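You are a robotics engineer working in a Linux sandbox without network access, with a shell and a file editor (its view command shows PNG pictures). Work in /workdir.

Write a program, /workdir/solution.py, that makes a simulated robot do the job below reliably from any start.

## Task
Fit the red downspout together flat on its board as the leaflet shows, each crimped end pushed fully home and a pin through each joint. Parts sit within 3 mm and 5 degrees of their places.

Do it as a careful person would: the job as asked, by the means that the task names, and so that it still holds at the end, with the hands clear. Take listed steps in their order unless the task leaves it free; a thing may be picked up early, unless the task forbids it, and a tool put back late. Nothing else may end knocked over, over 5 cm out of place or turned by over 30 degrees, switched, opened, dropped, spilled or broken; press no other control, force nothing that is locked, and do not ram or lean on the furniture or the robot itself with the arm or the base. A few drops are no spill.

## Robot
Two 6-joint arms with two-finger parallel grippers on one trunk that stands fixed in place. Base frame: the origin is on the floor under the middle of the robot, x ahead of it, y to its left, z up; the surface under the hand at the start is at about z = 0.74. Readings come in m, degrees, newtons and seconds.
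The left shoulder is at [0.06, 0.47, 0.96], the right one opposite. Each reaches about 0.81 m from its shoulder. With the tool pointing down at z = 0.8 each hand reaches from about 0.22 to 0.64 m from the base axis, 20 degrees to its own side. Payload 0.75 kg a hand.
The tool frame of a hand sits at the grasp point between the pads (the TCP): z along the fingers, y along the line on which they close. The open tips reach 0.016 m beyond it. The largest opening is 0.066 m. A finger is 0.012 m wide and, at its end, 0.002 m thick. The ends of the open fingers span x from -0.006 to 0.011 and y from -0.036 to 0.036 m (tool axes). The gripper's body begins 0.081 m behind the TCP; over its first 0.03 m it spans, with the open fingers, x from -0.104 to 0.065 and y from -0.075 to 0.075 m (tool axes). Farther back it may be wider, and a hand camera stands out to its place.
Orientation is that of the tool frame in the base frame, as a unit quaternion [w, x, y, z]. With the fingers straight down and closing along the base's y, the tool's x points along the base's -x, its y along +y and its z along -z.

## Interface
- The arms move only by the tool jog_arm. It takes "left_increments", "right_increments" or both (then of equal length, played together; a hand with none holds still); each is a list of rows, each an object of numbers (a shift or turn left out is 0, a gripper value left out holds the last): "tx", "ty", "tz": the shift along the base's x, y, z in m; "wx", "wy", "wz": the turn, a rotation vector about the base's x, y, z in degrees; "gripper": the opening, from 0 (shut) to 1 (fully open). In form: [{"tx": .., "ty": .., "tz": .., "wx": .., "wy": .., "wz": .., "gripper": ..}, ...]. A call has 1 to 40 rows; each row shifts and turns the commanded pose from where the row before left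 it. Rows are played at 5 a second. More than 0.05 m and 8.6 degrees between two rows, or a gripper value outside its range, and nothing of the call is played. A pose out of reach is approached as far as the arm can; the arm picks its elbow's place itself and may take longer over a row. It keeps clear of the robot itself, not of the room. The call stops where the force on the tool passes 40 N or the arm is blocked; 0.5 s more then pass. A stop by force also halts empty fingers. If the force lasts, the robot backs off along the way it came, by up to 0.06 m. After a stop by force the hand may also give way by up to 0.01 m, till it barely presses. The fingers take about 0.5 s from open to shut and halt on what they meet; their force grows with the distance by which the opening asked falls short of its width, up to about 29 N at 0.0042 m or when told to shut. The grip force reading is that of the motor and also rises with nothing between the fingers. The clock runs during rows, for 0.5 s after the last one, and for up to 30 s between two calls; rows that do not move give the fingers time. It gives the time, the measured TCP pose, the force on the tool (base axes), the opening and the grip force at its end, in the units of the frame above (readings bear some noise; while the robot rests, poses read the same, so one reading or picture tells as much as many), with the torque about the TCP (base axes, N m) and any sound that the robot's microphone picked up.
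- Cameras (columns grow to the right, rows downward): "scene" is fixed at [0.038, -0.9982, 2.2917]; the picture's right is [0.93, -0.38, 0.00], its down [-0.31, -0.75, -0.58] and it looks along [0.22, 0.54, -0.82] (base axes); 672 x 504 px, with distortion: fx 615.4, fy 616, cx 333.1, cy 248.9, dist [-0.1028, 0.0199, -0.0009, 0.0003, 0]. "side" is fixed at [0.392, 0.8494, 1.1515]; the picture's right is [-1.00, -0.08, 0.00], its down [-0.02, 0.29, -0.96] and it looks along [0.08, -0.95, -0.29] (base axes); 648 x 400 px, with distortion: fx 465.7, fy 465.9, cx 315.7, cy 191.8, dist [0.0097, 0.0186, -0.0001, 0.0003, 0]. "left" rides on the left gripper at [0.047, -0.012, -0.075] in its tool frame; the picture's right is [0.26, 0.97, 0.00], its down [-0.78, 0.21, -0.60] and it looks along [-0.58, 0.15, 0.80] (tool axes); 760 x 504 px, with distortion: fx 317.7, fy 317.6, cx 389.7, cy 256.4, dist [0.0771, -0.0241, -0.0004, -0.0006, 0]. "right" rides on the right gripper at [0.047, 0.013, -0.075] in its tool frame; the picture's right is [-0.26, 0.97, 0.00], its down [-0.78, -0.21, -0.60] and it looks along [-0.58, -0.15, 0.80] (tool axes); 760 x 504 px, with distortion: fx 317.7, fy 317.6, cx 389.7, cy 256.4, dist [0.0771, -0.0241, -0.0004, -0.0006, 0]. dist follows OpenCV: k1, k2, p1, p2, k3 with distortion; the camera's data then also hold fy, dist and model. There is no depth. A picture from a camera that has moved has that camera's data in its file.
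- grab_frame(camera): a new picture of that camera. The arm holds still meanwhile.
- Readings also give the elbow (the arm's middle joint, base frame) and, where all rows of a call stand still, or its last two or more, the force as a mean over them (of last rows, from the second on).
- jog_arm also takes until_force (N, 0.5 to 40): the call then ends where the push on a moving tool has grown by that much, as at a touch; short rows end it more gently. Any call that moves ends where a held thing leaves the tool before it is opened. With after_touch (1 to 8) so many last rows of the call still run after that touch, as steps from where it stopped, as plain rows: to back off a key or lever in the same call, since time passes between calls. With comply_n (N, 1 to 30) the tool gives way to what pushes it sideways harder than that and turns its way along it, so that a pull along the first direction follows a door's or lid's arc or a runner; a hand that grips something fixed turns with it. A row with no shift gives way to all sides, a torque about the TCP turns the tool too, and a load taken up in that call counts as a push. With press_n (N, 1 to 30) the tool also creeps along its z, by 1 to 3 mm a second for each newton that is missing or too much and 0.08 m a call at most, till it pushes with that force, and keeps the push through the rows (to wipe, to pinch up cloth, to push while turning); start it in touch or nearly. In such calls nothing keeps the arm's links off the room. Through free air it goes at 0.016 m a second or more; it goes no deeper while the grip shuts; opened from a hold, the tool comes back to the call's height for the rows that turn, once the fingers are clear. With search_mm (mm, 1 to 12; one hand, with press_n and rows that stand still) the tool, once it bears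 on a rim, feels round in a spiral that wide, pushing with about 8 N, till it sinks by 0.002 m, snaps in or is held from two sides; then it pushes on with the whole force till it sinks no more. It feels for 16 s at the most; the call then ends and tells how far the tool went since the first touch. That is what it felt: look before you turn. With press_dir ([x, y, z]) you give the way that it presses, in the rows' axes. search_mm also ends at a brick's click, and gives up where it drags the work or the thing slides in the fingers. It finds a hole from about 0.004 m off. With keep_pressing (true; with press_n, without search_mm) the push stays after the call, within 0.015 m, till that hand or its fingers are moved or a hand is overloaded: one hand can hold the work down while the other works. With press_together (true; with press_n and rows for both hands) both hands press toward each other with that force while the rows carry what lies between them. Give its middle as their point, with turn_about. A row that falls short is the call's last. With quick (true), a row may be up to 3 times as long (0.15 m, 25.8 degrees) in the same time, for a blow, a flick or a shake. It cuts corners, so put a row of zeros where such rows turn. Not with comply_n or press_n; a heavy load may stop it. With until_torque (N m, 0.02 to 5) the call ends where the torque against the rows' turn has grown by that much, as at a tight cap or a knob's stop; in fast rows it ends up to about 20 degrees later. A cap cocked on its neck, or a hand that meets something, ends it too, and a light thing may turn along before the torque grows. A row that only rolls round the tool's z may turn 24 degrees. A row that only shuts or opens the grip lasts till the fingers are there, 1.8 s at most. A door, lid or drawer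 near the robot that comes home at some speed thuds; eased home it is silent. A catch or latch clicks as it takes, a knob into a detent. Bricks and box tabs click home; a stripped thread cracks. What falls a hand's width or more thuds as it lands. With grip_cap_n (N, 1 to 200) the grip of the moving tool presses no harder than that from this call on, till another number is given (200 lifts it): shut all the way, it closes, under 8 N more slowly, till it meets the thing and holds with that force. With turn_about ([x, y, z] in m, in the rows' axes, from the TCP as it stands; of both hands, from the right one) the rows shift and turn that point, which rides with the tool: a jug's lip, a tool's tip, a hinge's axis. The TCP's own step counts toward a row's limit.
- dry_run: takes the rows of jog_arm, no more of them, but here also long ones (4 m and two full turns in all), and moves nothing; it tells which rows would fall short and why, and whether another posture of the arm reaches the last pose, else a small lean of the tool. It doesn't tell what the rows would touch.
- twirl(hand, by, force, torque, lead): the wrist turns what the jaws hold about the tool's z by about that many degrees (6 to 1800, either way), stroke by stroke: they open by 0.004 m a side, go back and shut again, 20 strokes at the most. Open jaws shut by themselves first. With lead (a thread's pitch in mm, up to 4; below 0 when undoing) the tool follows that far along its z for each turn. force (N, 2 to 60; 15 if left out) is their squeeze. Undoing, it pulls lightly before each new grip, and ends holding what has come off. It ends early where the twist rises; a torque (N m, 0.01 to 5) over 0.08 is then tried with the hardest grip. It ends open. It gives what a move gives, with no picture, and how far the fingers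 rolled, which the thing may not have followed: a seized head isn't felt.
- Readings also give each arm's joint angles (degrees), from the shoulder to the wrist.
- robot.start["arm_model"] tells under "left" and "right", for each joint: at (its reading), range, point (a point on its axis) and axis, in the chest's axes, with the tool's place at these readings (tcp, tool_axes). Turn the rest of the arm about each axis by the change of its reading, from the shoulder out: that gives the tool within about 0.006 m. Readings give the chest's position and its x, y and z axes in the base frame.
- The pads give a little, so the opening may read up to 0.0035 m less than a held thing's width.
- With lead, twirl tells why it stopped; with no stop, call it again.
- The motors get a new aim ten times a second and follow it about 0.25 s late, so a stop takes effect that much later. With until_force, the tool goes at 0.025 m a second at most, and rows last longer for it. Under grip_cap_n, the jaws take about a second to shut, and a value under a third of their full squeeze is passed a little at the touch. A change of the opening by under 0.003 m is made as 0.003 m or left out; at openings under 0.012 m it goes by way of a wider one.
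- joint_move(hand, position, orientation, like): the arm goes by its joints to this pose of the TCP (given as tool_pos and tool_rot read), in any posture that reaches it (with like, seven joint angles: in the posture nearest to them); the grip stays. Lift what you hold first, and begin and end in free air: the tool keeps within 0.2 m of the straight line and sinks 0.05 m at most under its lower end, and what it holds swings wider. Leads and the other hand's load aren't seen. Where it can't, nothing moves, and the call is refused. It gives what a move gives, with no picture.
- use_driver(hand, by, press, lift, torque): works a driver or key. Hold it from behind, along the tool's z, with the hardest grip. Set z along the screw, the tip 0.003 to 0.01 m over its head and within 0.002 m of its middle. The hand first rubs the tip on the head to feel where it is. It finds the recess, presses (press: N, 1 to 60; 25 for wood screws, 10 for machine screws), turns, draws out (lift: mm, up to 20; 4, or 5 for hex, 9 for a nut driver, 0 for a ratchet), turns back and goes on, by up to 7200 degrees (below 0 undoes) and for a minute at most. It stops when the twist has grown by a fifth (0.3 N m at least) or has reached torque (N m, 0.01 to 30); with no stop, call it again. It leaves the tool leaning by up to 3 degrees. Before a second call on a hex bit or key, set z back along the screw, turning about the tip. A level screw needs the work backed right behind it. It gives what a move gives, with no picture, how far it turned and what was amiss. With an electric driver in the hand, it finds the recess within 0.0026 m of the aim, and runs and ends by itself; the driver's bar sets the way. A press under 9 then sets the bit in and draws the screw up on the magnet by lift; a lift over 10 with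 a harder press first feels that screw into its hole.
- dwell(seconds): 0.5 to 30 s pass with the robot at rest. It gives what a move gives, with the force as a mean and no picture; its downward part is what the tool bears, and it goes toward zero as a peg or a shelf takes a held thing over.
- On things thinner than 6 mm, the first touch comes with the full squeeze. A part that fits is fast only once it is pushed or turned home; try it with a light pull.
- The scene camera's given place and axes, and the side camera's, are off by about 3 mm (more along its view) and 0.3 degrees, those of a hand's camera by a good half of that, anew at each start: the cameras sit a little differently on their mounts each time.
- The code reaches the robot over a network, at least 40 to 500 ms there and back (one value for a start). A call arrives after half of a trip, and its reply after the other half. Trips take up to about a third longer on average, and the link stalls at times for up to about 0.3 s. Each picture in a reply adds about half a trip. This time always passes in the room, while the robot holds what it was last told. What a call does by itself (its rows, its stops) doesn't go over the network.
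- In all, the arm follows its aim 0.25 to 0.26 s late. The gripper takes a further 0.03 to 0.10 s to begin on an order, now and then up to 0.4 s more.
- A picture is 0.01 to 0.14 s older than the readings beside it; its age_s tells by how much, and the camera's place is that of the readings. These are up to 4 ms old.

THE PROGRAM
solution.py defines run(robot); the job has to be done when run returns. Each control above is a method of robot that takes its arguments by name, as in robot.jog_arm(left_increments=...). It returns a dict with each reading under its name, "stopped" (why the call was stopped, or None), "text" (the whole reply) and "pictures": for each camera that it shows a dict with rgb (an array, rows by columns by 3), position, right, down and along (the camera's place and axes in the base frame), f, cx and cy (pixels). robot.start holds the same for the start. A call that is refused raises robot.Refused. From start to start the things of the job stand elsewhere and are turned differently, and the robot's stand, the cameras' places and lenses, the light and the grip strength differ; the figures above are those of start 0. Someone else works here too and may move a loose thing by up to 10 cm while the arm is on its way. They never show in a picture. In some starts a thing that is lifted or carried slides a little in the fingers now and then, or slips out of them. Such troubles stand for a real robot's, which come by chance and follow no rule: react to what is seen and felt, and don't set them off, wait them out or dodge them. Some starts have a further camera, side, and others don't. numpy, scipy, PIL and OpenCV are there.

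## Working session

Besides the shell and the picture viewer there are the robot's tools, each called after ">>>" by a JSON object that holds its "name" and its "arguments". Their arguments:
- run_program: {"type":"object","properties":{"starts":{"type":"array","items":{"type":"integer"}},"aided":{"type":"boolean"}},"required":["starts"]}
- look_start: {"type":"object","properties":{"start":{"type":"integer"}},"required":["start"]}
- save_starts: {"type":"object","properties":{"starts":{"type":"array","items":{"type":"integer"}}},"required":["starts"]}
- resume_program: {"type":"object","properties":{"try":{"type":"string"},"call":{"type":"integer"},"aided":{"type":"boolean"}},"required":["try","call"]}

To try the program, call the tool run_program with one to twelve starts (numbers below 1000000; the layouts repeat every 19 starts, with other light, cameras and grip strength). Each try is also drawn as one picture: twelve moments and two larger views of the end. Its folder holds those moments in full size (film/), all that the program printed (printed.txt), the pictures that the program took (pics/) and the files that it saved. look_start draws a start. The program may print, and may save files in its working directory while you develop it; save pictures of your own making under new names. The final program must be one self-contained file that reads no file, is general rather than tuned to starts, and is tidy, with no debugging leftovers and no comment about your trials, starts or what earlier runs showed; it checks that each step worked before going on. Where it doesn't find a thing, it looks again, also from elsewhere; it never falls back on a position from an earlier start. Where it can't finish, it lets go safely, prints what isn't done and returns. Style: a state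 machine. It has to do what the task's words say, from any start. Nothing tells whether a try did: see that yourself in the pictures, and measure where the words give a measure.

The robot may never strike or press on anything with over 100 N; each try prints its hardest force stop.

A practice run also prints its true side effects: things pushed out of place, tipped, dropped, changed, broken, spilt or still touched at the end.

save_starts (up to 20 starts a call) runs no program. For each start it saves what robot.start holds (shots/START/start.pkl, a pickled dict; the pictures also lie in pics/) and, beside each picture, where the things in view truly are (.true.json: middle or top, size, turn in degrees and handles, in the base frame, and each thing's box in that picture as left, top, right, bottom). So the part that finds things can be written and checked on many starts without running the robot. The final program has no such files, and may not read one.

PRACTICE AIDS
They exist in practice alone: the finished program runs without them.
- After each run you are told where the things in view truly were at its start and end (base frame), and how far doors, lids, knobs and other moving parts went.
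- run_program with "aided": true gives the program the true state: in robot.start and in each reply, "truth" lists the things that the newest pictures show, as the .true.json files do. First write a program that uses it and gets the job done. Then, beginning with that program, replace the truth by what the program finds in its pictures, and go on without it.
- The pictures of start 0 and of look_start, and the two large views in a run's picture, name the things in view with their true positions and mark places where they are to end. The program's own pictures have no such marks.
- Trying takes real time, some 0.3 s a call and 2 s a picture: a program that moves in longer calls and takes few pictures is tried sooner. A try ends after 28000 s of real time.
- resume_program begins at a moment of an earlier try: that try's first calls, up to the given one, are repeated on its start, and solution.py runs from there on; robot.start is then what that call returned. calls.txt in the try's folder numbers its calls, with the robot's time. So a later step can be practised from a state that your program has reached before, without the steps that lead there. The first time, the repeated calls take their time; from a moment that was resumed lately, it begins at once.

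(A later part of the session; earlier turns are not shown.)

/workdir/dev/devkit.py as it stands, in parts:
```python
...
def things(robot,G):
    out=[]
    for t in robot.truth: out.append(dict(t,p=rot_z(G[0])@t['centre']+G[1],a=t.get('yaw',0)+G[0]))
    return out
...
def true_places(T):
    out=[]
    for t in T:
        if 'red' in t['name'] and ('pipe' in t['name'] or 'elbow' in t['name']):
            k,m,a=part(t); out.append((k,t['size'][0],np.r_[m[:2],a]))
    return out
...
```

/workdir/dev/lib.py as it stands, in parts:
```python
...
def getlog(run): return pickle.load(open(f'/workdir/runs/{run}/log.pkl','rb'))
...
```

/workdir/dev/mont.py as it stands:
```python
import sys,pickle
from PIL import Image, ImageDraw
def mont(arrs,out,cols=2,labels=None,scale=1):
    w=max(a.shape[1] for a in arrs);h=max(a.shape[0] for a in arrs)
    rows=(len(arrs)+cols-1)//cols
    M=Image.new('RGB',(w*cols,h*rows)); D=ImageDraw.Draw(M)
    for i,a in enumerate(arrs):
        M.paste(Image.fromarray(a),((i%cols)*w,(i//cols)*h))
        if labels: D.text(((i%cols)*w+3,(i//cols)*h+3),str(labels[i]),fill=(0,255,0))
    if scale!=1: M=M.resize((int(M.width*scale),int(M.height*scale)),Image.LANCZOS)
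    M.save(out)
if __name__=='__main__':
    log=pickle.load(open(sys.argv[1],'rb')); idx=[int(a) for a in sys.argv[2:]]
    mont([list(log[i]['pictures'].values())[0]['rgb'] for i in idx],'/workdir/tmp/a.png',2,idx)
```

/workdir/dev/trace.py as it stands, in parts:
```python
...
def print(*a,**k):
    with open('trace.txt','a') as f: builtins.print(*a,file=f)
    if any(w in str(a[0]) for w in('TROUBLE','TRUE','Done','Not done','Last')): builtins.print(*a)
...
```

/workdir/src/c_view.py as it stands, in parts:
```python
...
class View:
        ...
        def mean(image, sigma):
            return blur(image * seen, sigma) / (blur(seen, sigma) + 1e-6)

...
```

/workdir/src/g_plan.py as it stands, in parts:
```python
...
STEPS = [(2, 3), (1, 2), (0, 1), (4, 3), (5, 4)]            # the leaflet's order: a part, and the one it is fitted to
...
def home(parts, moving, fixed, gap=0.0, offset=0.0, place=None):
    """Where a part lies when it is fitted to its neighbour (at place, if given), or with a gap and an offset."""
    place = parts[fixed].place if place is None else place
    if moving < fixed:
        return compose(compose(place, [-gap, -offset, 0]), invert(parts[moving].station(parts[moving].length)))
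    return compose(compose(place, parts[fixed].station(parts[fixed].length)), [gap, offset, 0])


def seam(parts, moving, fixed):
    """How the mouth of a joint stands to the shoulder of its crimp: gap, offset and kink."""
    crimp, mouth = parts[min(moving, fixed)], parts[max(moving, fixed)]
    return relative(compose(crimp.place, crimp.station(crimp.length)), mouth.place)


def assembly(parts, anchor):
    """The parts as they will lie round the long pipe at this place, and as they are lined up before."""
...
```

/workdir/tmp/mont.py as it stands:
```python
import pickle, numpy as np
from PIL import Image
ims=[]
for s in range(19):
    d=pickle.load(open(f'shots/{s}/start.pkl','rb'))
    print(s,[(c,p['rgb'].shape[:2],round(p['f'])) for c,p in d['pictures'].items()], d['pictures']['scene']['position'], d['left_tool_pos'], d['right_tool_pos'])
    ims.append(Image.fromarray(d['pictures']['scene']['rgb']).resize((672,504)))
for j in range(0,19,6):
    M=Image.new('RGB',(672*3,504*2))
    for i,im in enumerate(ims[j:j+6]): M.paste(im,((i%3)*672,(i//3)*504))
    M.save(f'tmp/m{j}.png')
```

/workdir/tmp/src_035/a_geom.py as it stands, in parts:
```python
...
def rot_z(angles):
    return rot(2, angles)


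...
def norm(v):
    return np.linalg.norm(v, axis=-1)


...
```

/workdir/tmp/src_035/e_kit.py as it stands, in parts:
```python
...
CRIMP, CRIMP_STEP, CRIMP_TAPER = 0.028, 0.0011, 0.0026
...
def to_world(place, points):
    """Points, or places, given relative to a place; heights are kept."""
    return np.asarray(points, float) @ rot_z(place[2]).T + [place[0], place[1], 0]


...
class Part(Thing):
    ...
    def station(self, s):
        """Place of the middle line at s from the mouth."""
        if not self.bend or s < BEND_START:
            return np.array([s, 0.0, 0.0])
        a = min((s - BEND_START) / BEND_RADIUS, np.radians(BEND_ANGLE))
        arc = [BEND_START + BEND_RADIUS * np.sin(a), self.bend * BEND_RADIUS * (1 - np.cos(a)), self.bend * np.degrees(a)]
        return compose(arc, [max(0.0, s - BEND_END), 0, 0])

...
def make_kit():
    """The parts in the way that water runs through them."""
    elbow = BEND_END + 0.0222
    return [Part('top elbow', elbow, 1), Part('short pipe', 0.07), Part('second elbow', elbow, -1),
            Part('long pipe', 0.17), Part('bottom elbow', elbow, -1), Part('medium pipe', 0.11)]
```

>>> {"name": "run_program", "arguments": {"starts": [128,130,131,133,134,136,137,139,145,146], "aided": true}}

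```text
start 128: the program ran to its end; ended at 1469 s after 657 calls; force stops 0; side effects: none; picture: runs/039_start128/film.png
truly, at the start (base frame, m): red elbow middle [0.396, 0.36, 0.792], turned -90.0 degrees; short red pipe middle [0.495, 0.046, 0.792], turned 171.0 degrees; red elbow middle [0.584, 0.343, 0.792], turned -15.0 degrees; long red pipe middle [0.635, -0.039, 0.792], turned -90.0 degrees; red elbow middle [0.599, -0.36, 0.792], turned -90.0 degrees; medium red pipe middle [0.369, -0.365, 0.792], turned 8.0 degrees; sheet pin middle [0.5, -0.056, 0.758], turned 78.0 degrees; sheet pin middle [0.387, 0.246, 0.758], turned -140.0 degrees; sheet pin middle [0.426, 0.169, 0.758], turned -5.0 degrees; sheet pin middle [0.403, -0.01, 0.758], turned 0.0 degrees; sheet pin middle [0.515, -0.111, 0.758], turned 6.0 degrees; downspout kit board middle [0.5, 0.0, 0.755], turned -90.0 degrees
truly, at the end (base frame, m): red elbow middle [0.458, 0.179, 0.792], turned -87.0 degrees; short red pipe middle [0.539, 0.136, 0.792], turned -12.0 degrees; red elbow middle [0.615, 0.082, 0.792], turned -13.0 degrees; long red pipe middle [0.64, -0.057, 0.792], turned -91.0 degrees; red elbow middle [0.602, -0.194, 0.792], turned -91.0 degrees; medium red pipe middle [0.503, -0.244, 0.792], turned -166.0 degrees; sheet pin middle [0.505, 0.143, 0.838], turned 105.0 degrees; sheet pin middle [0.641, 0.028, 0.838], turned 124.0 degrees; sheet pin middle [0.574, 0.128, 0.838], turned -23.0 degrees; sheet pin middle [0.638, -0.143, 0.838], turned 41.0 degrees; sheet pin middle [0.555, -0.232, 0.838], turned -149.0 degrees
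  !! TROUBLE 132 the hole in the long pipe is not where it should be
Done: all five joints are pushed home and pinned.
TRUE seams [ 2.  -0.9 -3. ] [ 0.   0.7 -1. ] [0.3 1.  0. ] [1.4 1.  0. ] [ 0.2 -1.7  0. ]

start 130: the program ran to its end; ended at 1700 s after 710 calls; force stops 0; side effects: none; picture: runs/039_start130/film.png
truly, at the start (base frame, m): red elbow middle [0.342, 0.368, 0.792], turned -62.0 degrees; short red pipe middle [0.444, 0.121, 0.792], turned -38.0 degrees; red elbow middle [0.532, 0.398, 0.792], turned -15.0 degrees; long red pipe middle [0.582, 0.016, 0.792], turned -90.0 degrees; red elbow middle [0.545, -0.305, 0.792], turned -90.0 degrees; medium red pipe middle [0.359, -0.224, 0.792], turned -52.0 degrees; sheet pin middle [0.522, -0.072, 0.758], turned -36.0 degrees; sheet pin middle [0.515, 0.211, 0.758], turned 162.0 degrees; sheet pin middle [0.365, 0.191, 0.758], turned 15.0 degrees; sheet pin middle [0.474, 0.203, 0.758], turned -137.0 degrees; sheet pin middle [0.338, -0.013, 0.758], turned -147.0 degrees; downspout kit board middle [0.447, 0.055, 0.755], turned -90.0 degrees
truly, at the end (base frame, m): red elbow middle [0.398, 0.272, 0.792], turned -84.0 degrees; short red pipe middle [0.481, 0.233, 0.792], turned -9.0 degrees; red elbow middle [0.56, 0.183, 0.792], turned -10.0 degrees; long red pipe middle [0.596, 0.047, 0.792], turned -86.0 degrees; red elbow middle [0.566, -0.091, 0.792], turned -89.0 degrees; medium red pipe middle [0.469, -0.145, 0.792], turned -164.0 degrees; sheet pin middle [0.601, -0.04, 0.838], turned 127.0 degrees; sheet pin middle [0.516, 0.227, 0.838], turned 95.0 degrees; sheet pin middle [0.59, 0.131, 0.838], turned 29.0 degrees; sheet pin middle [0.448, 0.238,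 0.838], turned 87.0 degrees; sheet pin middle [0.522, -0.131, 0.838], turned 128.0 degrees
  !! TROUBLE 300 the long pipe is not where it was
Done: all five joints are pushed home and pinned.
TRUE seams [ 0.7 -0.5 -1. ] [ 0.3  0.7 -1. ] [0.2 0.7 0. ] [ 1.4  0.4 -3. ] [ 0.2 -1.1  0. ]

start 131: the program ran to its end; ended at 1202 s after 523 calls; force stops 0; side effects: none; picture: runs/039_start131/film.png
truly, at the start (base frame, m): red elbow middle [0.316, 0.333, 0.792], turned 36.0 degrees; short red pipe middle [0.398, -0.125, 0.792], turned 48.0 degrees; red elbow middle [0.529, 0.351, 0.792], turned -14.0 degrees; long red pipe middle [0.588, -0.03, 0.792], turned -89.0 degrees; red elbow middle [0.558, -0.352, 0.792], turned -89.0 degrees; medium red pipe middle [0.308, -0.283, 0.792], turned 70.0 degrees; sheet pin middle [0.339, 0.115, 0.758], turned -45.0 degrees; sheet pin middle [0.328, 0.185, 0.758], turned -114.0 degrees; sheet pin middle [0.51, -0.051, 0.758], turned 124.0 degrees; sheet pin middle [0.478, 0.085, 0.758], turned 129.0 degrees; sheet pin middle [0.457, 0.168, 0.758], turned -46.0 degrees; downspout kit board middle [0.452, 0.007, 0.755], turned -89.0 degrees
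truly, at the end (base frame, m): red elbow middle [0.405, 0.205, 0.792], turned -88.0 degrees; short red pipe middle [0.485, 0.16, 0.792], turned -13.0 degrees; red elbow middle [0.561, 0.106, 0.792], turned -13.0 degrees; long red pipe middle [0.592, -0.031, 0.792], turned -88.0 degrees; red elbow middle [0.562, -0.169, 0.792], turned -88.0 degrees; medium red pipe middle [0.466, -0.225, 0.792], turned -162.0 degrees; sheet pin middle [0.52, 0.152, 0.838], turned 84.0 degrees; sheet pin middle [0.596, -0.117, 0.838], turned 155.0 degrees; sheet pin middle [0.452, 0.167, 0.838], turned 50.0 degrees; sheet pin middle [0.518, -0.208, 0.838], turned 147.0 degrees; sheet pin middle [0.589, 0.053, 0.838], turned 17.0 degrees
Done: all five joints are pushed home and pinned.
TRUE seams [ 0.1 -0.1  0. ] [-0.   1.1  0. ] [0.2 0.4 0. ] [0.7 1.8 0. ] [ 0.3 -2.   1. ]

start 133: the program ran to its end; ended at 1498 s after 610 calls; force stops 0; side effects: none; picture: runs/039_start133/film.png
truly, at the start (base frame, m): red elbow middle [0.363, 0.259, 0.792], turned -176.0 degrees; short red pipe middle [0.508, -0.043, 0.792], turned -88.0 degrees; red elbow middle [0.583, 0.294, 0.792], turned -15.0 degrees; long red pipe middle [0.635, -0.089, 0.792], turned -90.0 degrees; red elbow middle [0.599, -0.41, 0.792], turned -90.0 degrees; medium red pipe middle [0.382, -0.459, 0.792], turned -14.0 degrees; sheet pin middle [0.55, 0.173, 0.758], turned 60.0 degrees; sheet pin middle [0.582, -0.093, 0.758], turned -135.0 degrees; sheet pin middle [0.566, -0.21, 0.758], turned 57.0 degrees; sheet pin middle [0.583, -0.004, 0.758], turned -89.0 degrees; sheet pin middle [0.47, 0.039, 0.758], turned 66.0 degrees; downspout kit board middle [0.5, -0.05, 0.755], turned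 -90.0 degrees
truly, at the end (base frame, m): red elbow middle [0.459, 0.16, 0.792], turned -90.0 degrees; short red pipe middle [0.538, 0.112, 0.792], turned -16.0 degrees; red elbow middle [0.612, 0.054, 0.792], turned -16.0 degrees; long red pipe middle [0.637, -0.085, 0.792], turned -90.0 degrees; red elbow middle [0.601, -0.221, 0.792], turned -90.0 degrees; medium red pipe middle [0.503, -0.273, 0.792], turned -165.0 degrees; sheet pin middle [0.636, -0.001, 0.838], turned 0.0 degrees; sheet pin middle [0.555, -0.258, 0.838], turned 40.0 degrees; sheet pin middle [0.506, 0.121, 0.838], turned -172.0 degrees; sheet pin middle [0.573, 0.103, 0.838], turned 160.0 degrees; sheet pin middle [0.637, -0.171, 0.838], turned 72.0 degrees
Done: all five joints are pushed home and pinned.
TRUE seams [ 0.6 -0.6  1. ] [0.9 1.2 0. ] [ 0.8  1.2 -1. ] [-0.2  0.6  0. ] [ 0.2 -1.4  0. ]

start 134: the program ran to its end; ended at 1358 s after 604 calls; force stops 0; side effects: none; picture: runs/039_start134/film.png
truly, at the start (base frame, m): red elbow middle [0.342, 0.366, 0.792], turned -89.0 degrees; short red pipe middle [0.384, -0.143, 0.792], turned 57.0 degrees; red elbow middle [0.53, 0.352, 0.792], turned -14.0 degrees; long red pipe middle [0.586, -0.03, 0.792], turned -89.0 degrees; red elbow middle [0.554, -0.352, 0.792], turned -89.0 degrees; medium red pipe middle [0.359, -0.297, 0.792], turned -151.0 degrees; sheet pin middle [0.444, 0.167, 0.758], turned -156.0 degrees; sheet pin middle [0.356, 0.026, 0.758], turned -103.0 degrees; sheet pin middle [0.399, 0.192, 0.758], turned 139.0 degrees; sheet pin middle [0.342, 0.088, 0.758], turned -138.0 degrees; sheet pin middle [0.509, 0.001, 0.758], turned -135.0 degrees; downspout kit board middle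 [0.451, 0.007, 0.755], turned -89.0 degrees
truly, at the end (base frame, m): red elbow middle [0.412, 0.202, 0.792], turned -89.0 degrees; short red pipe middle [0.492, 0.157, 0.792], turned -14.0 degrees; red elbow middle [0.567, 0.101, 0.792], turned -14.0 degrees; long red pipe middle [0.593, -0.038, 0.792], turned -90.0 degrees; red elbow middle [0.556, -0.174, 0.792], turned -90.0 degrees; medium red pipe middle [0.458, -0.228, 0.792], turned -164.0 degrees; sheet pin middle [0.592, -0.124, 0.838], turned 79.0 degrees; sheet pin middle [0.46, 0.165, 0.838], turned -166.0 degrees; sheet pin middle [0.593, 0.047, 0.838], turned 52.0 degrees; sheet pin middle [0.511, -0.213, 0.838], turned 157.0 degrees; sheet pin middle [0.527, 0.148, 0.838], turned 116.0 degrees
Done: all five joints are pushed home and pinned.
TRUE seams [ 1.5 -1.  -1. ] [0.1 0.4 0. ] [0.6 1.9 0. ] [-0.2 -0.4  0. ] [ 0.7 -0.7  1. ]

start 136: the program ran to its end; ended at 1557 s after 700 calls; force stops 0; side effects: none; picture: runs/039_start136/film.png
truly, at the start (base frame, m): red elbow middle [0.403, 0.318, 0.792], turned -91.0 degrees; short red pipe middle [0.465, 0.141, 0.792], turned 160.0 degrees; red elbow middle [0.59, 0.299, 0.792], turned -16.0 degrees; long red pipe middle [0.637, -0.084, 0.792], turned -91.0 degrees; red elbow middle [0.598, -0.405, 0.792], turned -91.0 degrees; medium red pipe middle [0.387, -0.31, 0.792], turned -172.0 degrees; sheet pin middle [0.385, 0.141, 0.758], turned -107.0 degrees; sheet pin middle [0.577, -0.113, 0.758], turned -127.0 degrees; sheet pin middle [0.541, -0.14, 0.758], turned 139.0 degrees; sheet pin middle [0.478, 0.046, 0.758], turned -128.0 degrees; sheet pin middle [0.474, -0.18, 0.758], turned -57.0 degrees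; downspout kit board middle [0.503, -0.043, 0.755], turned -91.0 degrees
truly, at the end (base frame, m): red elbow middle [0.462, 0.154, 0.792], turned -89.0 degrees; short red pipe middle [0.542, 0.109, 0.792], turned -14.0 degrees; red elbow middle [0.617, 0.054, 0.792], turned -14.0 degrees; long red pipe middle [0.645, -0.083, 0.792], turned -89.0 degrees; red elbow middle [0.613, -0.22, 0.792], turned -89.0 degrees; medium red pipe middle [0.516, -0.275, 0.792], turned -164.0 degrees; sheet pin middle [0.647, -0.169, 0.838], turned 138.0 degrees; sheet pin middle [0.509, 0.116, 0.838], turned 2.0 degrees; sheet pin middle [0.568, -0.259, 0.838], turned 135.0 degrees; sheet pin middle [0.643, 0.0, 0.838], turned 6.0 degrees; sheet pin middle [0.576, 0.1, 0.838], turned 59.0 degrees
  !! TROUBLE 493 a pin is not where it was
Done: all five joints are pushed home and pinned.
TRUE seams [-0.5 -0.7  0. ] [-0.1  1.4  0. ] [0.6 1.9 0. ] [0.2 2.2 0. ] [ 0.5 -0.1  0. ]

start 137: the program ran to its end; ended at 1234 s after 556 calls; force stops 0; side effects: none; picture: runs/039_start137/film.png
truly, at the start (base frame, m): red elbow middle [0.319, 0.348, 0.792], turned -147.0 degrees; short red pipe middle [0.522, 0.139, 0.792], turned -46.0 degrees; red elbow middle [0.534, 0.343, 0.792], turned -15.0 degrees; long red pipe middle [0.585, -0.039, 0.792], turned -90.0 degrees; red elbow middle [0.549, -0.36, 0.792], turned -90.0 degrees; medium red pipe middle [0.375, -0.263, 0.792], turned -69.0 degrees; sheet pin middle [0.441, -0.159, 0.758], turned 129.0 degrees; sheet pin middle [0.422, 0.006, 0.758], turned -167.0 degrees; sheet pin middle [0.523, -0.095, 0.758], turned -52.0 degrees; sheet pin middle [0.44, 0.06, 0.758], turned -65.0 degrees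; sheet pin middle [0.349, -0.152, 0.758], turned -39.0 degrees; downspout kit board middle [0.45, 0.0, 0.755], turned -90.0 degrees
truly, at the end (base frame, m): red elbow middle [0.402, 0.206, 0.792], turned -87.0 degrees; short red pipe middle [0.483, 0.161, 0.792], turned -14.0 degrees; red elbow middle [0.559, 0.105, 0.792], turned -13.0 degrees; long red pipe middle [0.589, -0.032, 0.792], turned -88.0 degrees; red elbow middle [0.555, -0.169, 0.792], turned -90.0 degrees; medium red pipe middle [0.457, -0.221, 0.792], turned -165.0 degrees; sheet pin middle [0.591, -0.119, 0.838], turned 101.0 degrees; sheet pin middle [0.51, -0.206, 0.838], turned -141.0 degrees; sheet pin middle [0.586, 0.052, 0.838], turned 74.0 degrees; sheet pin middle [0.519, 0.151, 0.838], turned -44.0 degrees; sheet pin middle [0.45, 0.17, 0.838], turned 70.0 degrees
Done: all five joints are pushed home and pinned.
TRUE seams [ 0.  -1.1  0. ] [ 0.5 -0.5  1. ] [ 0.7  0.8 -2. ] [ 0.8  0.1 -2. ] [ 0.2 -1.4  0. ]

start 139: the program ran to its end; ended at 1494 s after 671 calls; force stops 0; side effects: none; picture: runs/039_start139/film.png
truly, at the start (base frame, m): red elbow middle [0.389, 0.452, 0.792], turned -165.0 degrees; short red pipe middle [0.45, 0.02, 0.792], turned -168.0 degrees; red elbow middle [0.581, 0.455, 0.792], turned -15.0 degrees; long red pipe middle [0.632, 0.072, 0.792], turned -90.0 degrees; red elbow middle [0.596, -0.249, 0.792], turned -90.0 degrees; medium red pipe middle [0.394, -0.237, 0.792], turned -23.0 degrees; sheet pin middle [0.408, 0.199, 0.758], turned -104.0 degrees; sheet pin middle [0.568, 0.003, 0.759], turned 136.0 degrees; sheet pin middle [0.572, -0.027, 0.758], turned 44.0 degrees; sheet pin middle [0.43, 0.263, 0.758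], turned -109.0 degrees; sheet pin middle [0.491, 0.13, 0.758], turned 152.0 degrees; downspout kit board middle [0.497, 0.111, 0.755], turned -90.0 degrees
truly, at the end (base frame, m): red elbow middle [0.482, 0.304, 0.792], turned -91.0 degrees; short red pipe middle [0.56, 0.255, 0.792], turned -16.0 degrees; red elbow middle [0.634, 0.197, 0.792], turned -16.0 degrees; long red pipe middle [0.652, 0.057, 0.792], turned -94.0 degrees; red elbow middle [0.607, -0.078, 0.792], turned -94.0 degrees; medium red pipe middle [0.505, -0.123, 0.792], turned -169.0 degrees; sheet pin middle [0.657, 0.141, 0.838], turned 62.0 degrees; sheet pin middle [0.528, 0.264, 0.838], turned 128.0 degrees; sheet pin middle [0.559, -0.113, 0.838], turned 128.0 degrees; sheet pin middle [0.646, -0.03, 0.838], turned 56.0 degrees; sheet pin middle [0.595, 0.245, 0.838], turned 58.0 degrees
  !! TROUBLE 216 the crimp has not gone into the short pipe
Done: all five joints are pushed home and pinned.
TRUE seams [ 1.9 -0.6 -3. ] [0.9 1.2 0. ] [0.6 0.7 0. ] [1.6 1.1 0. ] [ 0.8 -1.5  0. ]

start 145: the program ran to its end; ended at 1228 s after 550 calls; force stops 0; side effects: none; picture: runs/039_start145/film.png
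truly, at the start (base frame, m): red elbow middle [0.346, 0.36, 0.792], turned -90.0 degrees; short red pipe middle [0.413, -0.073, 0.792], turned 164.0 degrees; red elbow middle [0.534, 0.343, 0.792], turned -15.0 degrees; long red pipe middle [0.585, -0.039, 0.792], turned -90.0 degrees; red elbow middle [0.549, -0.36, 0.792], turned -90.0 degrees; medium red pipe middle [0.377, -0.313, 0.792], turned 85.0 degrees; sheet pin middle [0.531, 0.183, 0.758], turned -167.0 degrees; sheet pin middle [0.426, 0.109, 0.758], turned 92.0 degrees; sheet pin middle [0.47, -0.144, 0.758], turned 66.0 degrees; sheet pin middle [0.305, 0.068, 0.758], turned -126.0 degrees; sheet pin middle [0.49, 0.108, 0.758], turned 67.0 degrees; downspout kit board middle [0.45, 0.0, 0.755], turned -90.0 degrees
truly, at the end (base frame, m): red elbow middle [0.406, 0.2, 0.792], turned -89.0 degrees; short red pipe middle [0.485, 0.154, 0.792], turned -14.0 degrees; red elbow middle [0.561, 0.098, 0.792], turned -14.0 degrees; long red pipe middle [0.587, -0.04, 0.792], turned -90.0 degrees; red elbow middle [0.55, -0.178, 0.792], turned -90.0 degrees; medium red pipe middle [0.452, -0.23, 0.792], turned -165.0 degrees; sheet pin middle [0.588, 0.044, 0.838], turned 76.0 degrees; sheet pin middle [0.586, -0.127, 0.838], turned 147.0 degrees; sheet pin middle [0.452, 0.162, 0.838], turned -148.0 degrees; sheet pin middle [0.505, -0.216, 0.838], turned 90.0 degrees; sheet pin middle [0.521, 0.145, 0.838], turned 63.0 degrees
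Done: all five joints are pushed home and pinned.
TRUE seams [ 0.5 -0.9 -1. ] [1.1 0.6 0. ] [-0.1  0.7  0. ] [ 1.8 -0.4  0. ] [ 0.2 -1.4  0. ]

start 146: the program ran to its end; ended at 1498 s after 686 calls; force stops 0; side effects: none; picture: runs/039_start146/film.png
truly, at the start (base frame, m): red elbow middle [0.344, 0.365, 0.792], turned -89.0 degrees; short red pipe middle [0.476, -0.089, 0.792], turned 99.0 degrees; red elbow middle [0.532, 0.35, 0.792], turned -14.0 degrees; long red pipe middle [0.588, -0.031, 0.792], turned -89.0 degrees; red elbow middle [0.556, -0.353, 0.792], turned -89.0 degrees; medium red pipe middle [0.311, -0.355, 0.792], turned -71.0 degrees; sheet pin middle [0.47, 0.202, 0.758], turned 137.0 degrees; sheet pin middle [0.538, 0.239, 0.758], turned -138.0 degrees; sheet pin middle [0.507, 0.055, 0.758], turned 151.0 degrees; sheet pin middle [0.409, -0.107, 0.758], turned 167.0 degrees; sheet pin middle [0.452, -0.009, 0.758], turned 65.0 degrees; downspout kit board middle [0.453, 0.006, 0.755], turned -89.0 degrees; downspout leaflet middle [0.768, 0.128, 0.873], turned -86.0 degrees
truly, at the end (base frame, m): red elbow middle [0.413, 0.21, 0.792], turned -90.0 degrees; short red pipe middle [0.492, 0.163, 0.792], turned -15.0 degrees; red elbow middle [0.566, 0.107, 0.792], turned -15.0 degrees; long red pipe middle [0.592, -0.032, 0.792], turned -90.0 degrees; red elbow middle [0.556, -0.169, 0.792], turned -90.0 degrees; medium red pipe middle [0.457, -0.22, 0.792], turned -166.0 degrees; sheet pin middle [0.527, 0.154, 0.838], turned -15.0 degrees; sheet pin middle [0.591, 0.052, 0.838], turned -13.0 degrees; sheet pin middle [0.459, 0.171, 0.838], turned 13.0 degrees; sheet pin middle [0.592, -0.118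, 0.838], turned 55.0 degrees; sheet pin middle [0.509, -0.206, 0.838], turned 79.0 degrees
  !! TROUBLE 54 the pin is not properly between the fingers
Done: all five joints are pushed home and pinned.
TRUE seams [ 1.1 -0.3  0. ] [-0.2  1.7  0. ] [0.6 1.3 0. ] [0.8 0.6 0. ] [ 0.9 -1.4 -1. ]
```

```bash
cd /workdir; cat > dev/fin.py <<'EOF'
exec(open('/workdir/dev/lib.py').read())
def final_kit(run):
    T=[r['truth'] for n,k,kw,r in getlog(run) if r.get('truth')][-1]
    class R: truth=T
    P=true_places(things(R,(0,np.zeros(3)))); kit=make_kit()
    for p in kit:
        c=[q for k,l,q in P if k==p.bend and (k or abs(l-p.length-CRIMP)<.01)]; p.place=max(c,key=lambda q:q[1]*(1 if p is kit[2] else -1))
    return kit
def mid(p): return np.array([.0652,p.bend*.0366,0]) if p.bend else np.array([(p.length+CRIMP)/2,0,0])
if __name__=='__main__':
  for run in sorted(sum((glob.glob(f'/workdir/runs/{a}_*') for a in sys.argv[1:]),[])):
    run=run.split('/')[-1]
    try: kit=final_kit(run)
    except Exception as e: print(run,e); continue
    fin=assembly(kit,kit[3].place)[0]
    rel=[norm(to_world(kit[m].place,mid(kit[m]))-to_world(home(kit,m,f),mid(kit[m])))*1e3 for m,f in STEPS]
    ab=[norm(to_world(kit[m].place,mid(kit[m]))-to_world(fin[m].place,mid(kit[m])))*1e3 for m,f in STEPS]
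    print(run,'kink',*['%2.0f'%seam(kit,*s)[2] for s in STEPS],'| to neighbour',*['%.1f'%x for x in rel],'| to long pipe',*['%4.1f'%x for x in ab])
EOF
python dev/fin.py 039 035; ls runs/039_start128 runs/039_start128/film | head -60 | tr '\n' ' '
```

```text
035_start110 kink -1 -3  0 -1  0 | to neighbour 0.6 3.0 0.4 0.4 0.9 | to long pipe  0.6  4.8 11.5  0.4  2.2
035_start113 kink  0  0  0  0  0 | to neighbour 2.0 1.2 1.1 0.9 0.6 | to long pipe  2.0  1.1  1.2  0.9  0.5
035_start116 kink  0  0  0 -2  0 | to neighbour 2.3 0.7 1.4 1.8 0.3 | to long pipe  2.3  2.1  2.1  1.8  5.4
035_start119 kink  1 -1  0  0  0 | to neighbour 1.8 1.7 0.7 0.3 1.1 | to long pipe  1.8  2.5  2.5  0.3  0.9
035_start120 [Errno 2] No such file or directory: '/workdir/runs/035_start120/log.pkl'
035_start121 kink -2  0  0  1  0 | to neighbour 1.3 1.4 1.3 2.5 1.4 | to long pipe  1.3  4.7  9.1  2.5  3.0
035_start122 kink -3 -3  0 -2 -70 | to neighbour 2.3 2.4 1.1 1.2 223.8 | to long pipe  2.3  8.3 18.5  1.2 222.5
035_start123 kink  1  0  0  0  0 | to neighbour 2.3 0.7 0.9 0.8 1.8 | to long pipe  2.3  3.3  4.2  0.8  2.2
035_start124 kink  0  1  1  0  0 | to neighbour 1.5 1.2 0.3 0.9 1.6 | to long pipe  1.5  1.0  2.7  0.9  1.2
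035_start125 kink  0  0 -1  0  0 | to neighbour 1.3 0.7 2.3 0.6 0.5 | to long pipe  1.3  1.2  2.7  0.6  1.2
035_start126 kink  0  0  0 -2 -2 | to neighbour 2.3 1.3 0.7 1.8 3.1 | to long pipe  2.3  1.3  0.6  1.8  7.8
035_start127 [Errno 2] No such file or directory: '/workdir/runs/035_start127/log.pkl'
039_start128 kink -3 -1  0  0  0 | to neighbour 1.3 1.1 1.1 1.8 1.7 | to long pipe  1.3  6.1 13.5  1.8  0.4
039_start130 kink -1 -1  0 -3  0 | to neighbour 0.3 1.1 0.7 3.0 1.1 | to long pipe  0.3  2.6  6.5  3.0  9.1
039_start131 kink  0  0  0  0  1 | to neighbour 0.1 1.1 0.4 1.9 0.8 | to long pipe  0.1  1.0  1.4  1.9  1.4
039_start133 kink  1  0 -1  0  0 | to neighbour 1.7 1.5 2.3 0.6 1.4 | to long pipe  1.7  1.8  1.3  0.6  1.5
039_start134 kink -1  0  0  0  1 | to neighbour 1.1 0.4 2.0 0.4 0.9 | to long pipe  1.1  1.1  4.7  0.4  1.1
039_start136 kink  0  0  0  0  0 | to neighbour 0.8 1.4 2.0 2.2 0.5 | to long pipe  0.8  1.9  3.6  2.2  1.7
039_start137 kink  0  1 -2 -2  0 | to neighbour 1.1 1.0 2.7 2.2 1.4 | to long pipe  1.1  1.3  0.8  2.2  6.9
039_start139 kink -3  0  0  0  0 | to neighbour 1.5 1.5 0.9 2.0 1.7 | to long pipe  1.5  7.1 12.6  2.0  0.3
039_start145 kink -1  0  0  0  0 | to neighbour 0.3 1.3 0.7 1.8 1.4 | to long pipe  0.3  2.5  4.7  1.8  1.1
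039_start146 kink  0  0  0  0 -1 | to neighbour 1.1 1.7 1.4 1.0 2.8 | to long pipe  1.1  0.6  1.9  1.0  1.8
runs/039_start128: calls.txt film film.png job179.pkl job185.pkl job201.pkl job220.pkl job247.pkl job269.pkl job292.pkl job312.pkl job340.pkl job359.pkl job384.pkl job390.pkl job411.pkl job418.pkl job442.pkl job450.pkl job472.pkl job479.pkl job48.pkl job494.pkl job508.pkl job524.pkl job549.pkl job557.pkl job574.pkl job588.pkl job64.pkl job643.pkl job67.pkl job79.pkl job99.pkl log.pkl pics printed.txt solution.py trace.txt  runs/039_start128/film: 00_0s.png 01_41s.png 02_96s.png 03_170s.png 04_243s.png 05_343s.png 06_542s.png 07_749s.png 08_929s.png 09_1088s.png 10_1351s.png 11_1469s.png 
```

View /workdir/runs/039_start128/film.png

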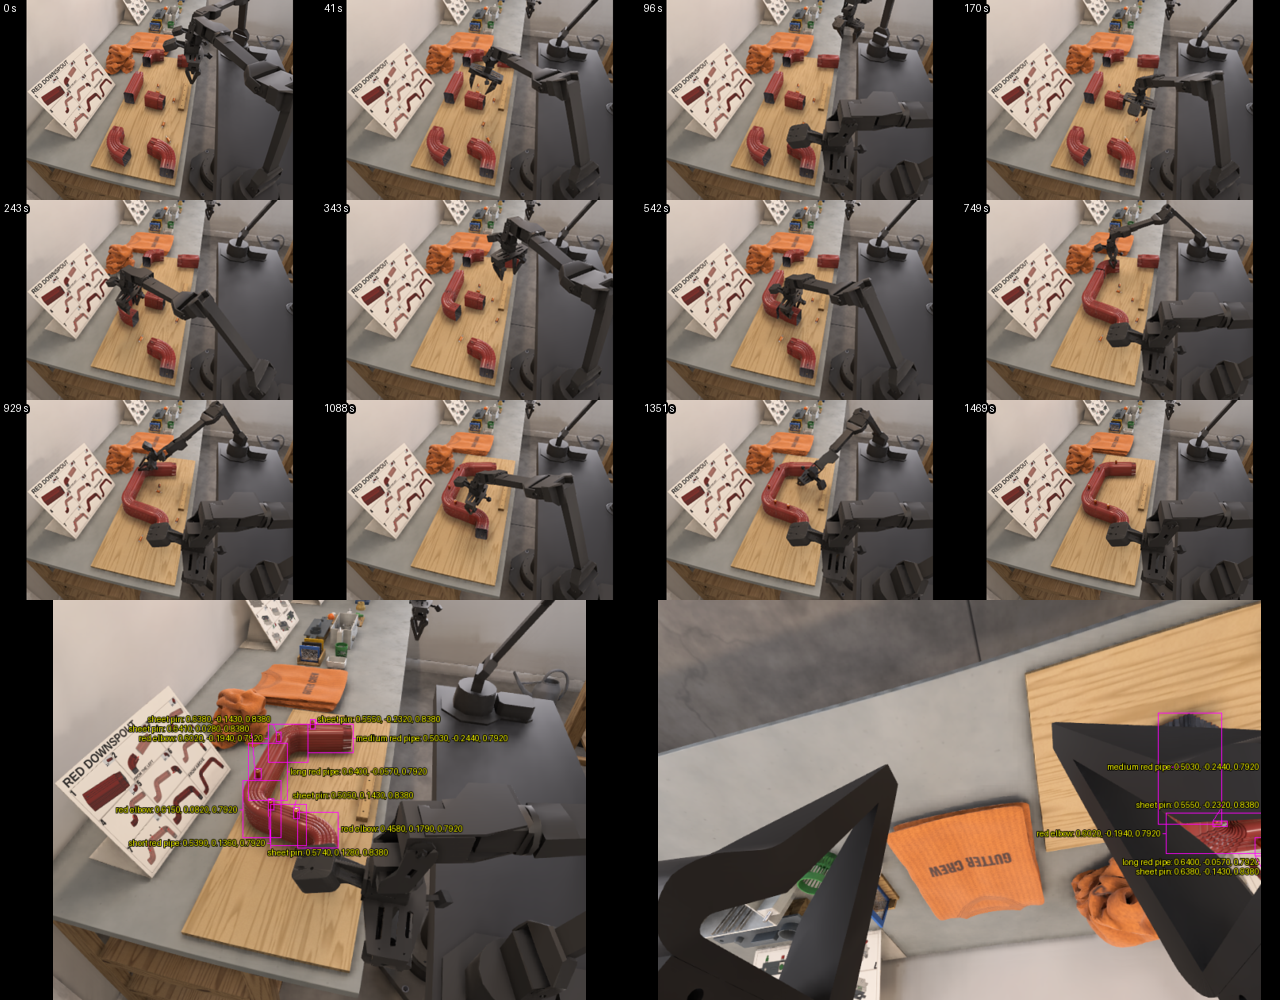

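```bash
cd /workdir; cat > tmp/t.py <<'EOF'
exec(open('/workdir/dev/lib.py').read())
rows=[]
for run in sorted(glob.glob('/workdir/runs/039_*')+glob.glob('/workdir/runs/035_*')):
    run=run.split('/')[-1]
    try: T=[r['truth'] for n,k,kw,r in getlog(run) if r.get('truth')][-1]
    except Exception: continue
    pins=[t for t in T if 'pin' in t['name'] and t['centre'][2]>.82]; parts=[t for t in T if 'red' in t['name']]
    if len(pins)<5 or len(parts)<6: continue
    if not rows: print(parts,pins[0])
    pins.sort(key=lambda t:-t['centre'][1]); parts.sort(key=lambda t:-t['centre'][1])
    yaw=[t['yaw'] for t in parts]; P=np.array([t['centre'] for t in pins]); C=np.array([t['centre'] for t in parts])
    f=lambda v,a:(rot_z(-a)@v)[:2]*1e3
    rows.append(np.r_[f(P[1]-P[0],yaw[1]),f(P[2]-P[1],yaw[2]),f(P[3]-P[2],yaw[3]),f(P[4]-P[3],yaw[4]),f(C[2]-P[1],yaw[2]),f(C[4]-P[3],yaw[4]),f(P[0]-C[0],yaw[0]),f(C[1]-P[0],yaw[1]),f(C[3]-P[2],yaw[3]),f(C[5]-P[4],yaw[5])])
    print(run,[t['tilt'] for t in pins],[t['centre'][2] for t in pins],np.diff(yaw))
rows=np.array(rows); print(rows.mean(0).reshape(-1,2).round(2).tolist()); print(rows.std(0).reshape(-1,2).round(2).tolist())
k=make_kit(); print(to_world(k[2].station(k[2].length),[.015,0,0])-[.015,0,0])
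EOF
python tmp/t.py
```

```text
[{'name': 'red elbow', 'centre': [0.48, 0.09, 0.792], 'size': [0.13, 0.129, 0.08], 'yaw': -88.0, 'tilt': 0, 'foot_top_z': [0.752, 0.832]}, {'name': 'short red pipe', 'centre': [0.56, 0.045, 0.792], 'size': [0.098, 0.057, 0.08], 'yaw': -13.0, 'tilt': 0, 'foot_top_z': [0.752, 0.832]}, {'name': 'red elbow', 'centre': [0.635, -0.012, 0.792], 'size': [0.13, 0.129, 0.08], 'yaw': -16.0, 'tilt': 180, 'foot_top_z': [0.752, 0.832]}, {'name': 'long red pipe', 'centre': [0.657, -0.151, 0.792], 'size': [0.198, 0.057, 0.08], 'yaw': -92.0, 'tilt': 0, 'foot_top_z': [0.752, 0.832]}, {'name': 'red elbow', 'centre': [0.616, -0.286, 0.792], 'size': [0.13, 0.129, 0.08], 'yaw': -93.0, 'tilt': 180, 'foot_top_z': [0.752, 0.832]}, {'name': 'medium red pipe', 'centre': [0.515, -0.334, 0.792], 'size': [0.138, 0.057, 0.08], 'yaw': -168.0, 'tilt': 0, 'foot_top_z': [0.752, 0.832]}] {'name': 'sheet pin', 'centre': [0.596, 0.036, 0.838], 'size': [0.013, 0.013, 0.042], 'yaw': 43.0, 'tilt': 0, 'foot_top_z': [0.817, 0.859]}
035_start110 [0, 0, 0, 0, 0] [0.838, 0.838, 0.838, 0.838, 0.838] [ 75.  -3. -76.  -1. -75.]
035_start113 [0, 0, 0, 0, 0] [0.838, 0.838, 0.838, 0.838, 0.838] [ 75.   0. -75.   0. -75.]
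035_start116 [0, 0, 0, 0, 0] [0.838, 0.838, 0.838, 0.838, 0.838] [ 75.   0. -75.  -2. -75.]
035_start119 [0, 0, 0, 0, 0] [0.838, 0.838, 0.838, 0.838, 0.838] [ 75.  -1. -74.   0. -75.]
035_start121 [0, 0, 0, 0, 0] [0.838, 0.838, 0.838, 0.838, 0.838] [ 75.   0. -77.   1. -75.]
035_start123 [0, 0, 0, 0, 0] [0.838, 0.838, 0.838, 0.838, 0.838] [ 75.   0. -74.   0. -75.]
035_start124 [0, 0, 0, 0, 0] [0.838, 0.838, 0.838, 0.838, 0.838] [ 76.   1. -75.   0. -75.]
035_start125 [0, 0, 0, 0, 0] [0.838, 0.838, 0.838, 0.838, 0.838] [ 74.   0. -75.   0. -75.]
039_start128 [0, 0, 0, 0, 0] [0.838, 0.838, 0.838, 0.838, 0.838] [ 75.  -1. -78.   0. -75.]
039_start130 [0, 0, 0, 0, 0] [0.838, 0.838, 0.838, 0.838, 0.838] [ 75.  -1. -76.  -3. -75.]
039_start131 [0, 0, 0, 0, 0] [0.838, 0.838, 0.838, 0.838, 0.838] [ 75.   0. -75.   0. -74.]
039_start133 [0, 0, 0, 0, 0] [0.838, 0.838, 0.838, 0.838, 0.838] [ 74.   0. -74.   0. -75.]
039_start134 [0, 0, 0, 0, 0] [0.838, 0.838, 0.838, 0.838, 0.838] [ 75.   0. -76.   0. -74.]
039_start136 [0, 0, 0, 0, 0] [0.838, 0.838, 0.838, 0.838, 0.838] [ 75.   0. -75.   0. -75.]
039_start137 [0, 0, 0, 0, 0] [0.838, 0.838, 0.838, 0.838, 0.838] [ 73.   1. -75.  -2. -75.]
039_start139 [0, 0, 0, 0, 0] [0.838, 0.838, 0.838, 0.838, 0.838] [ 75.   0. -78.   0. -75.]
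039_start145 [0, 0, 0, 0, 0] [0.838, 0.838, 0.838, 0.838, 0.838] [ 75.   0. -76.   0. -75.]
039_start146 [0, 0, 0, 0, 0] [0.838, 0.838, 0.838, 0.838, 0.838] [ 75.   0. -75.   0. -76.]
[[69.91, 0.13], [88.83, -81.76], [170.45, -0.05], [88.52, -81.36], [50.39, -35.68], [50.42, -35.86], [38.75, 46.09], [33.75, 0.18], [84.23, 0.09], [54.53, 0.26]]
[[0.85, 0.83], [0.63, 0.75], [0.71, 1.02], [0.83, 0.63], [0.48, 0.5], [0.52, 0.43], [0.41, 0.56], [0.47, 0.55], [0.49, 0.62], [0.52, 0.71]]
[ 0.0895 -0.0819  0.    ]
```

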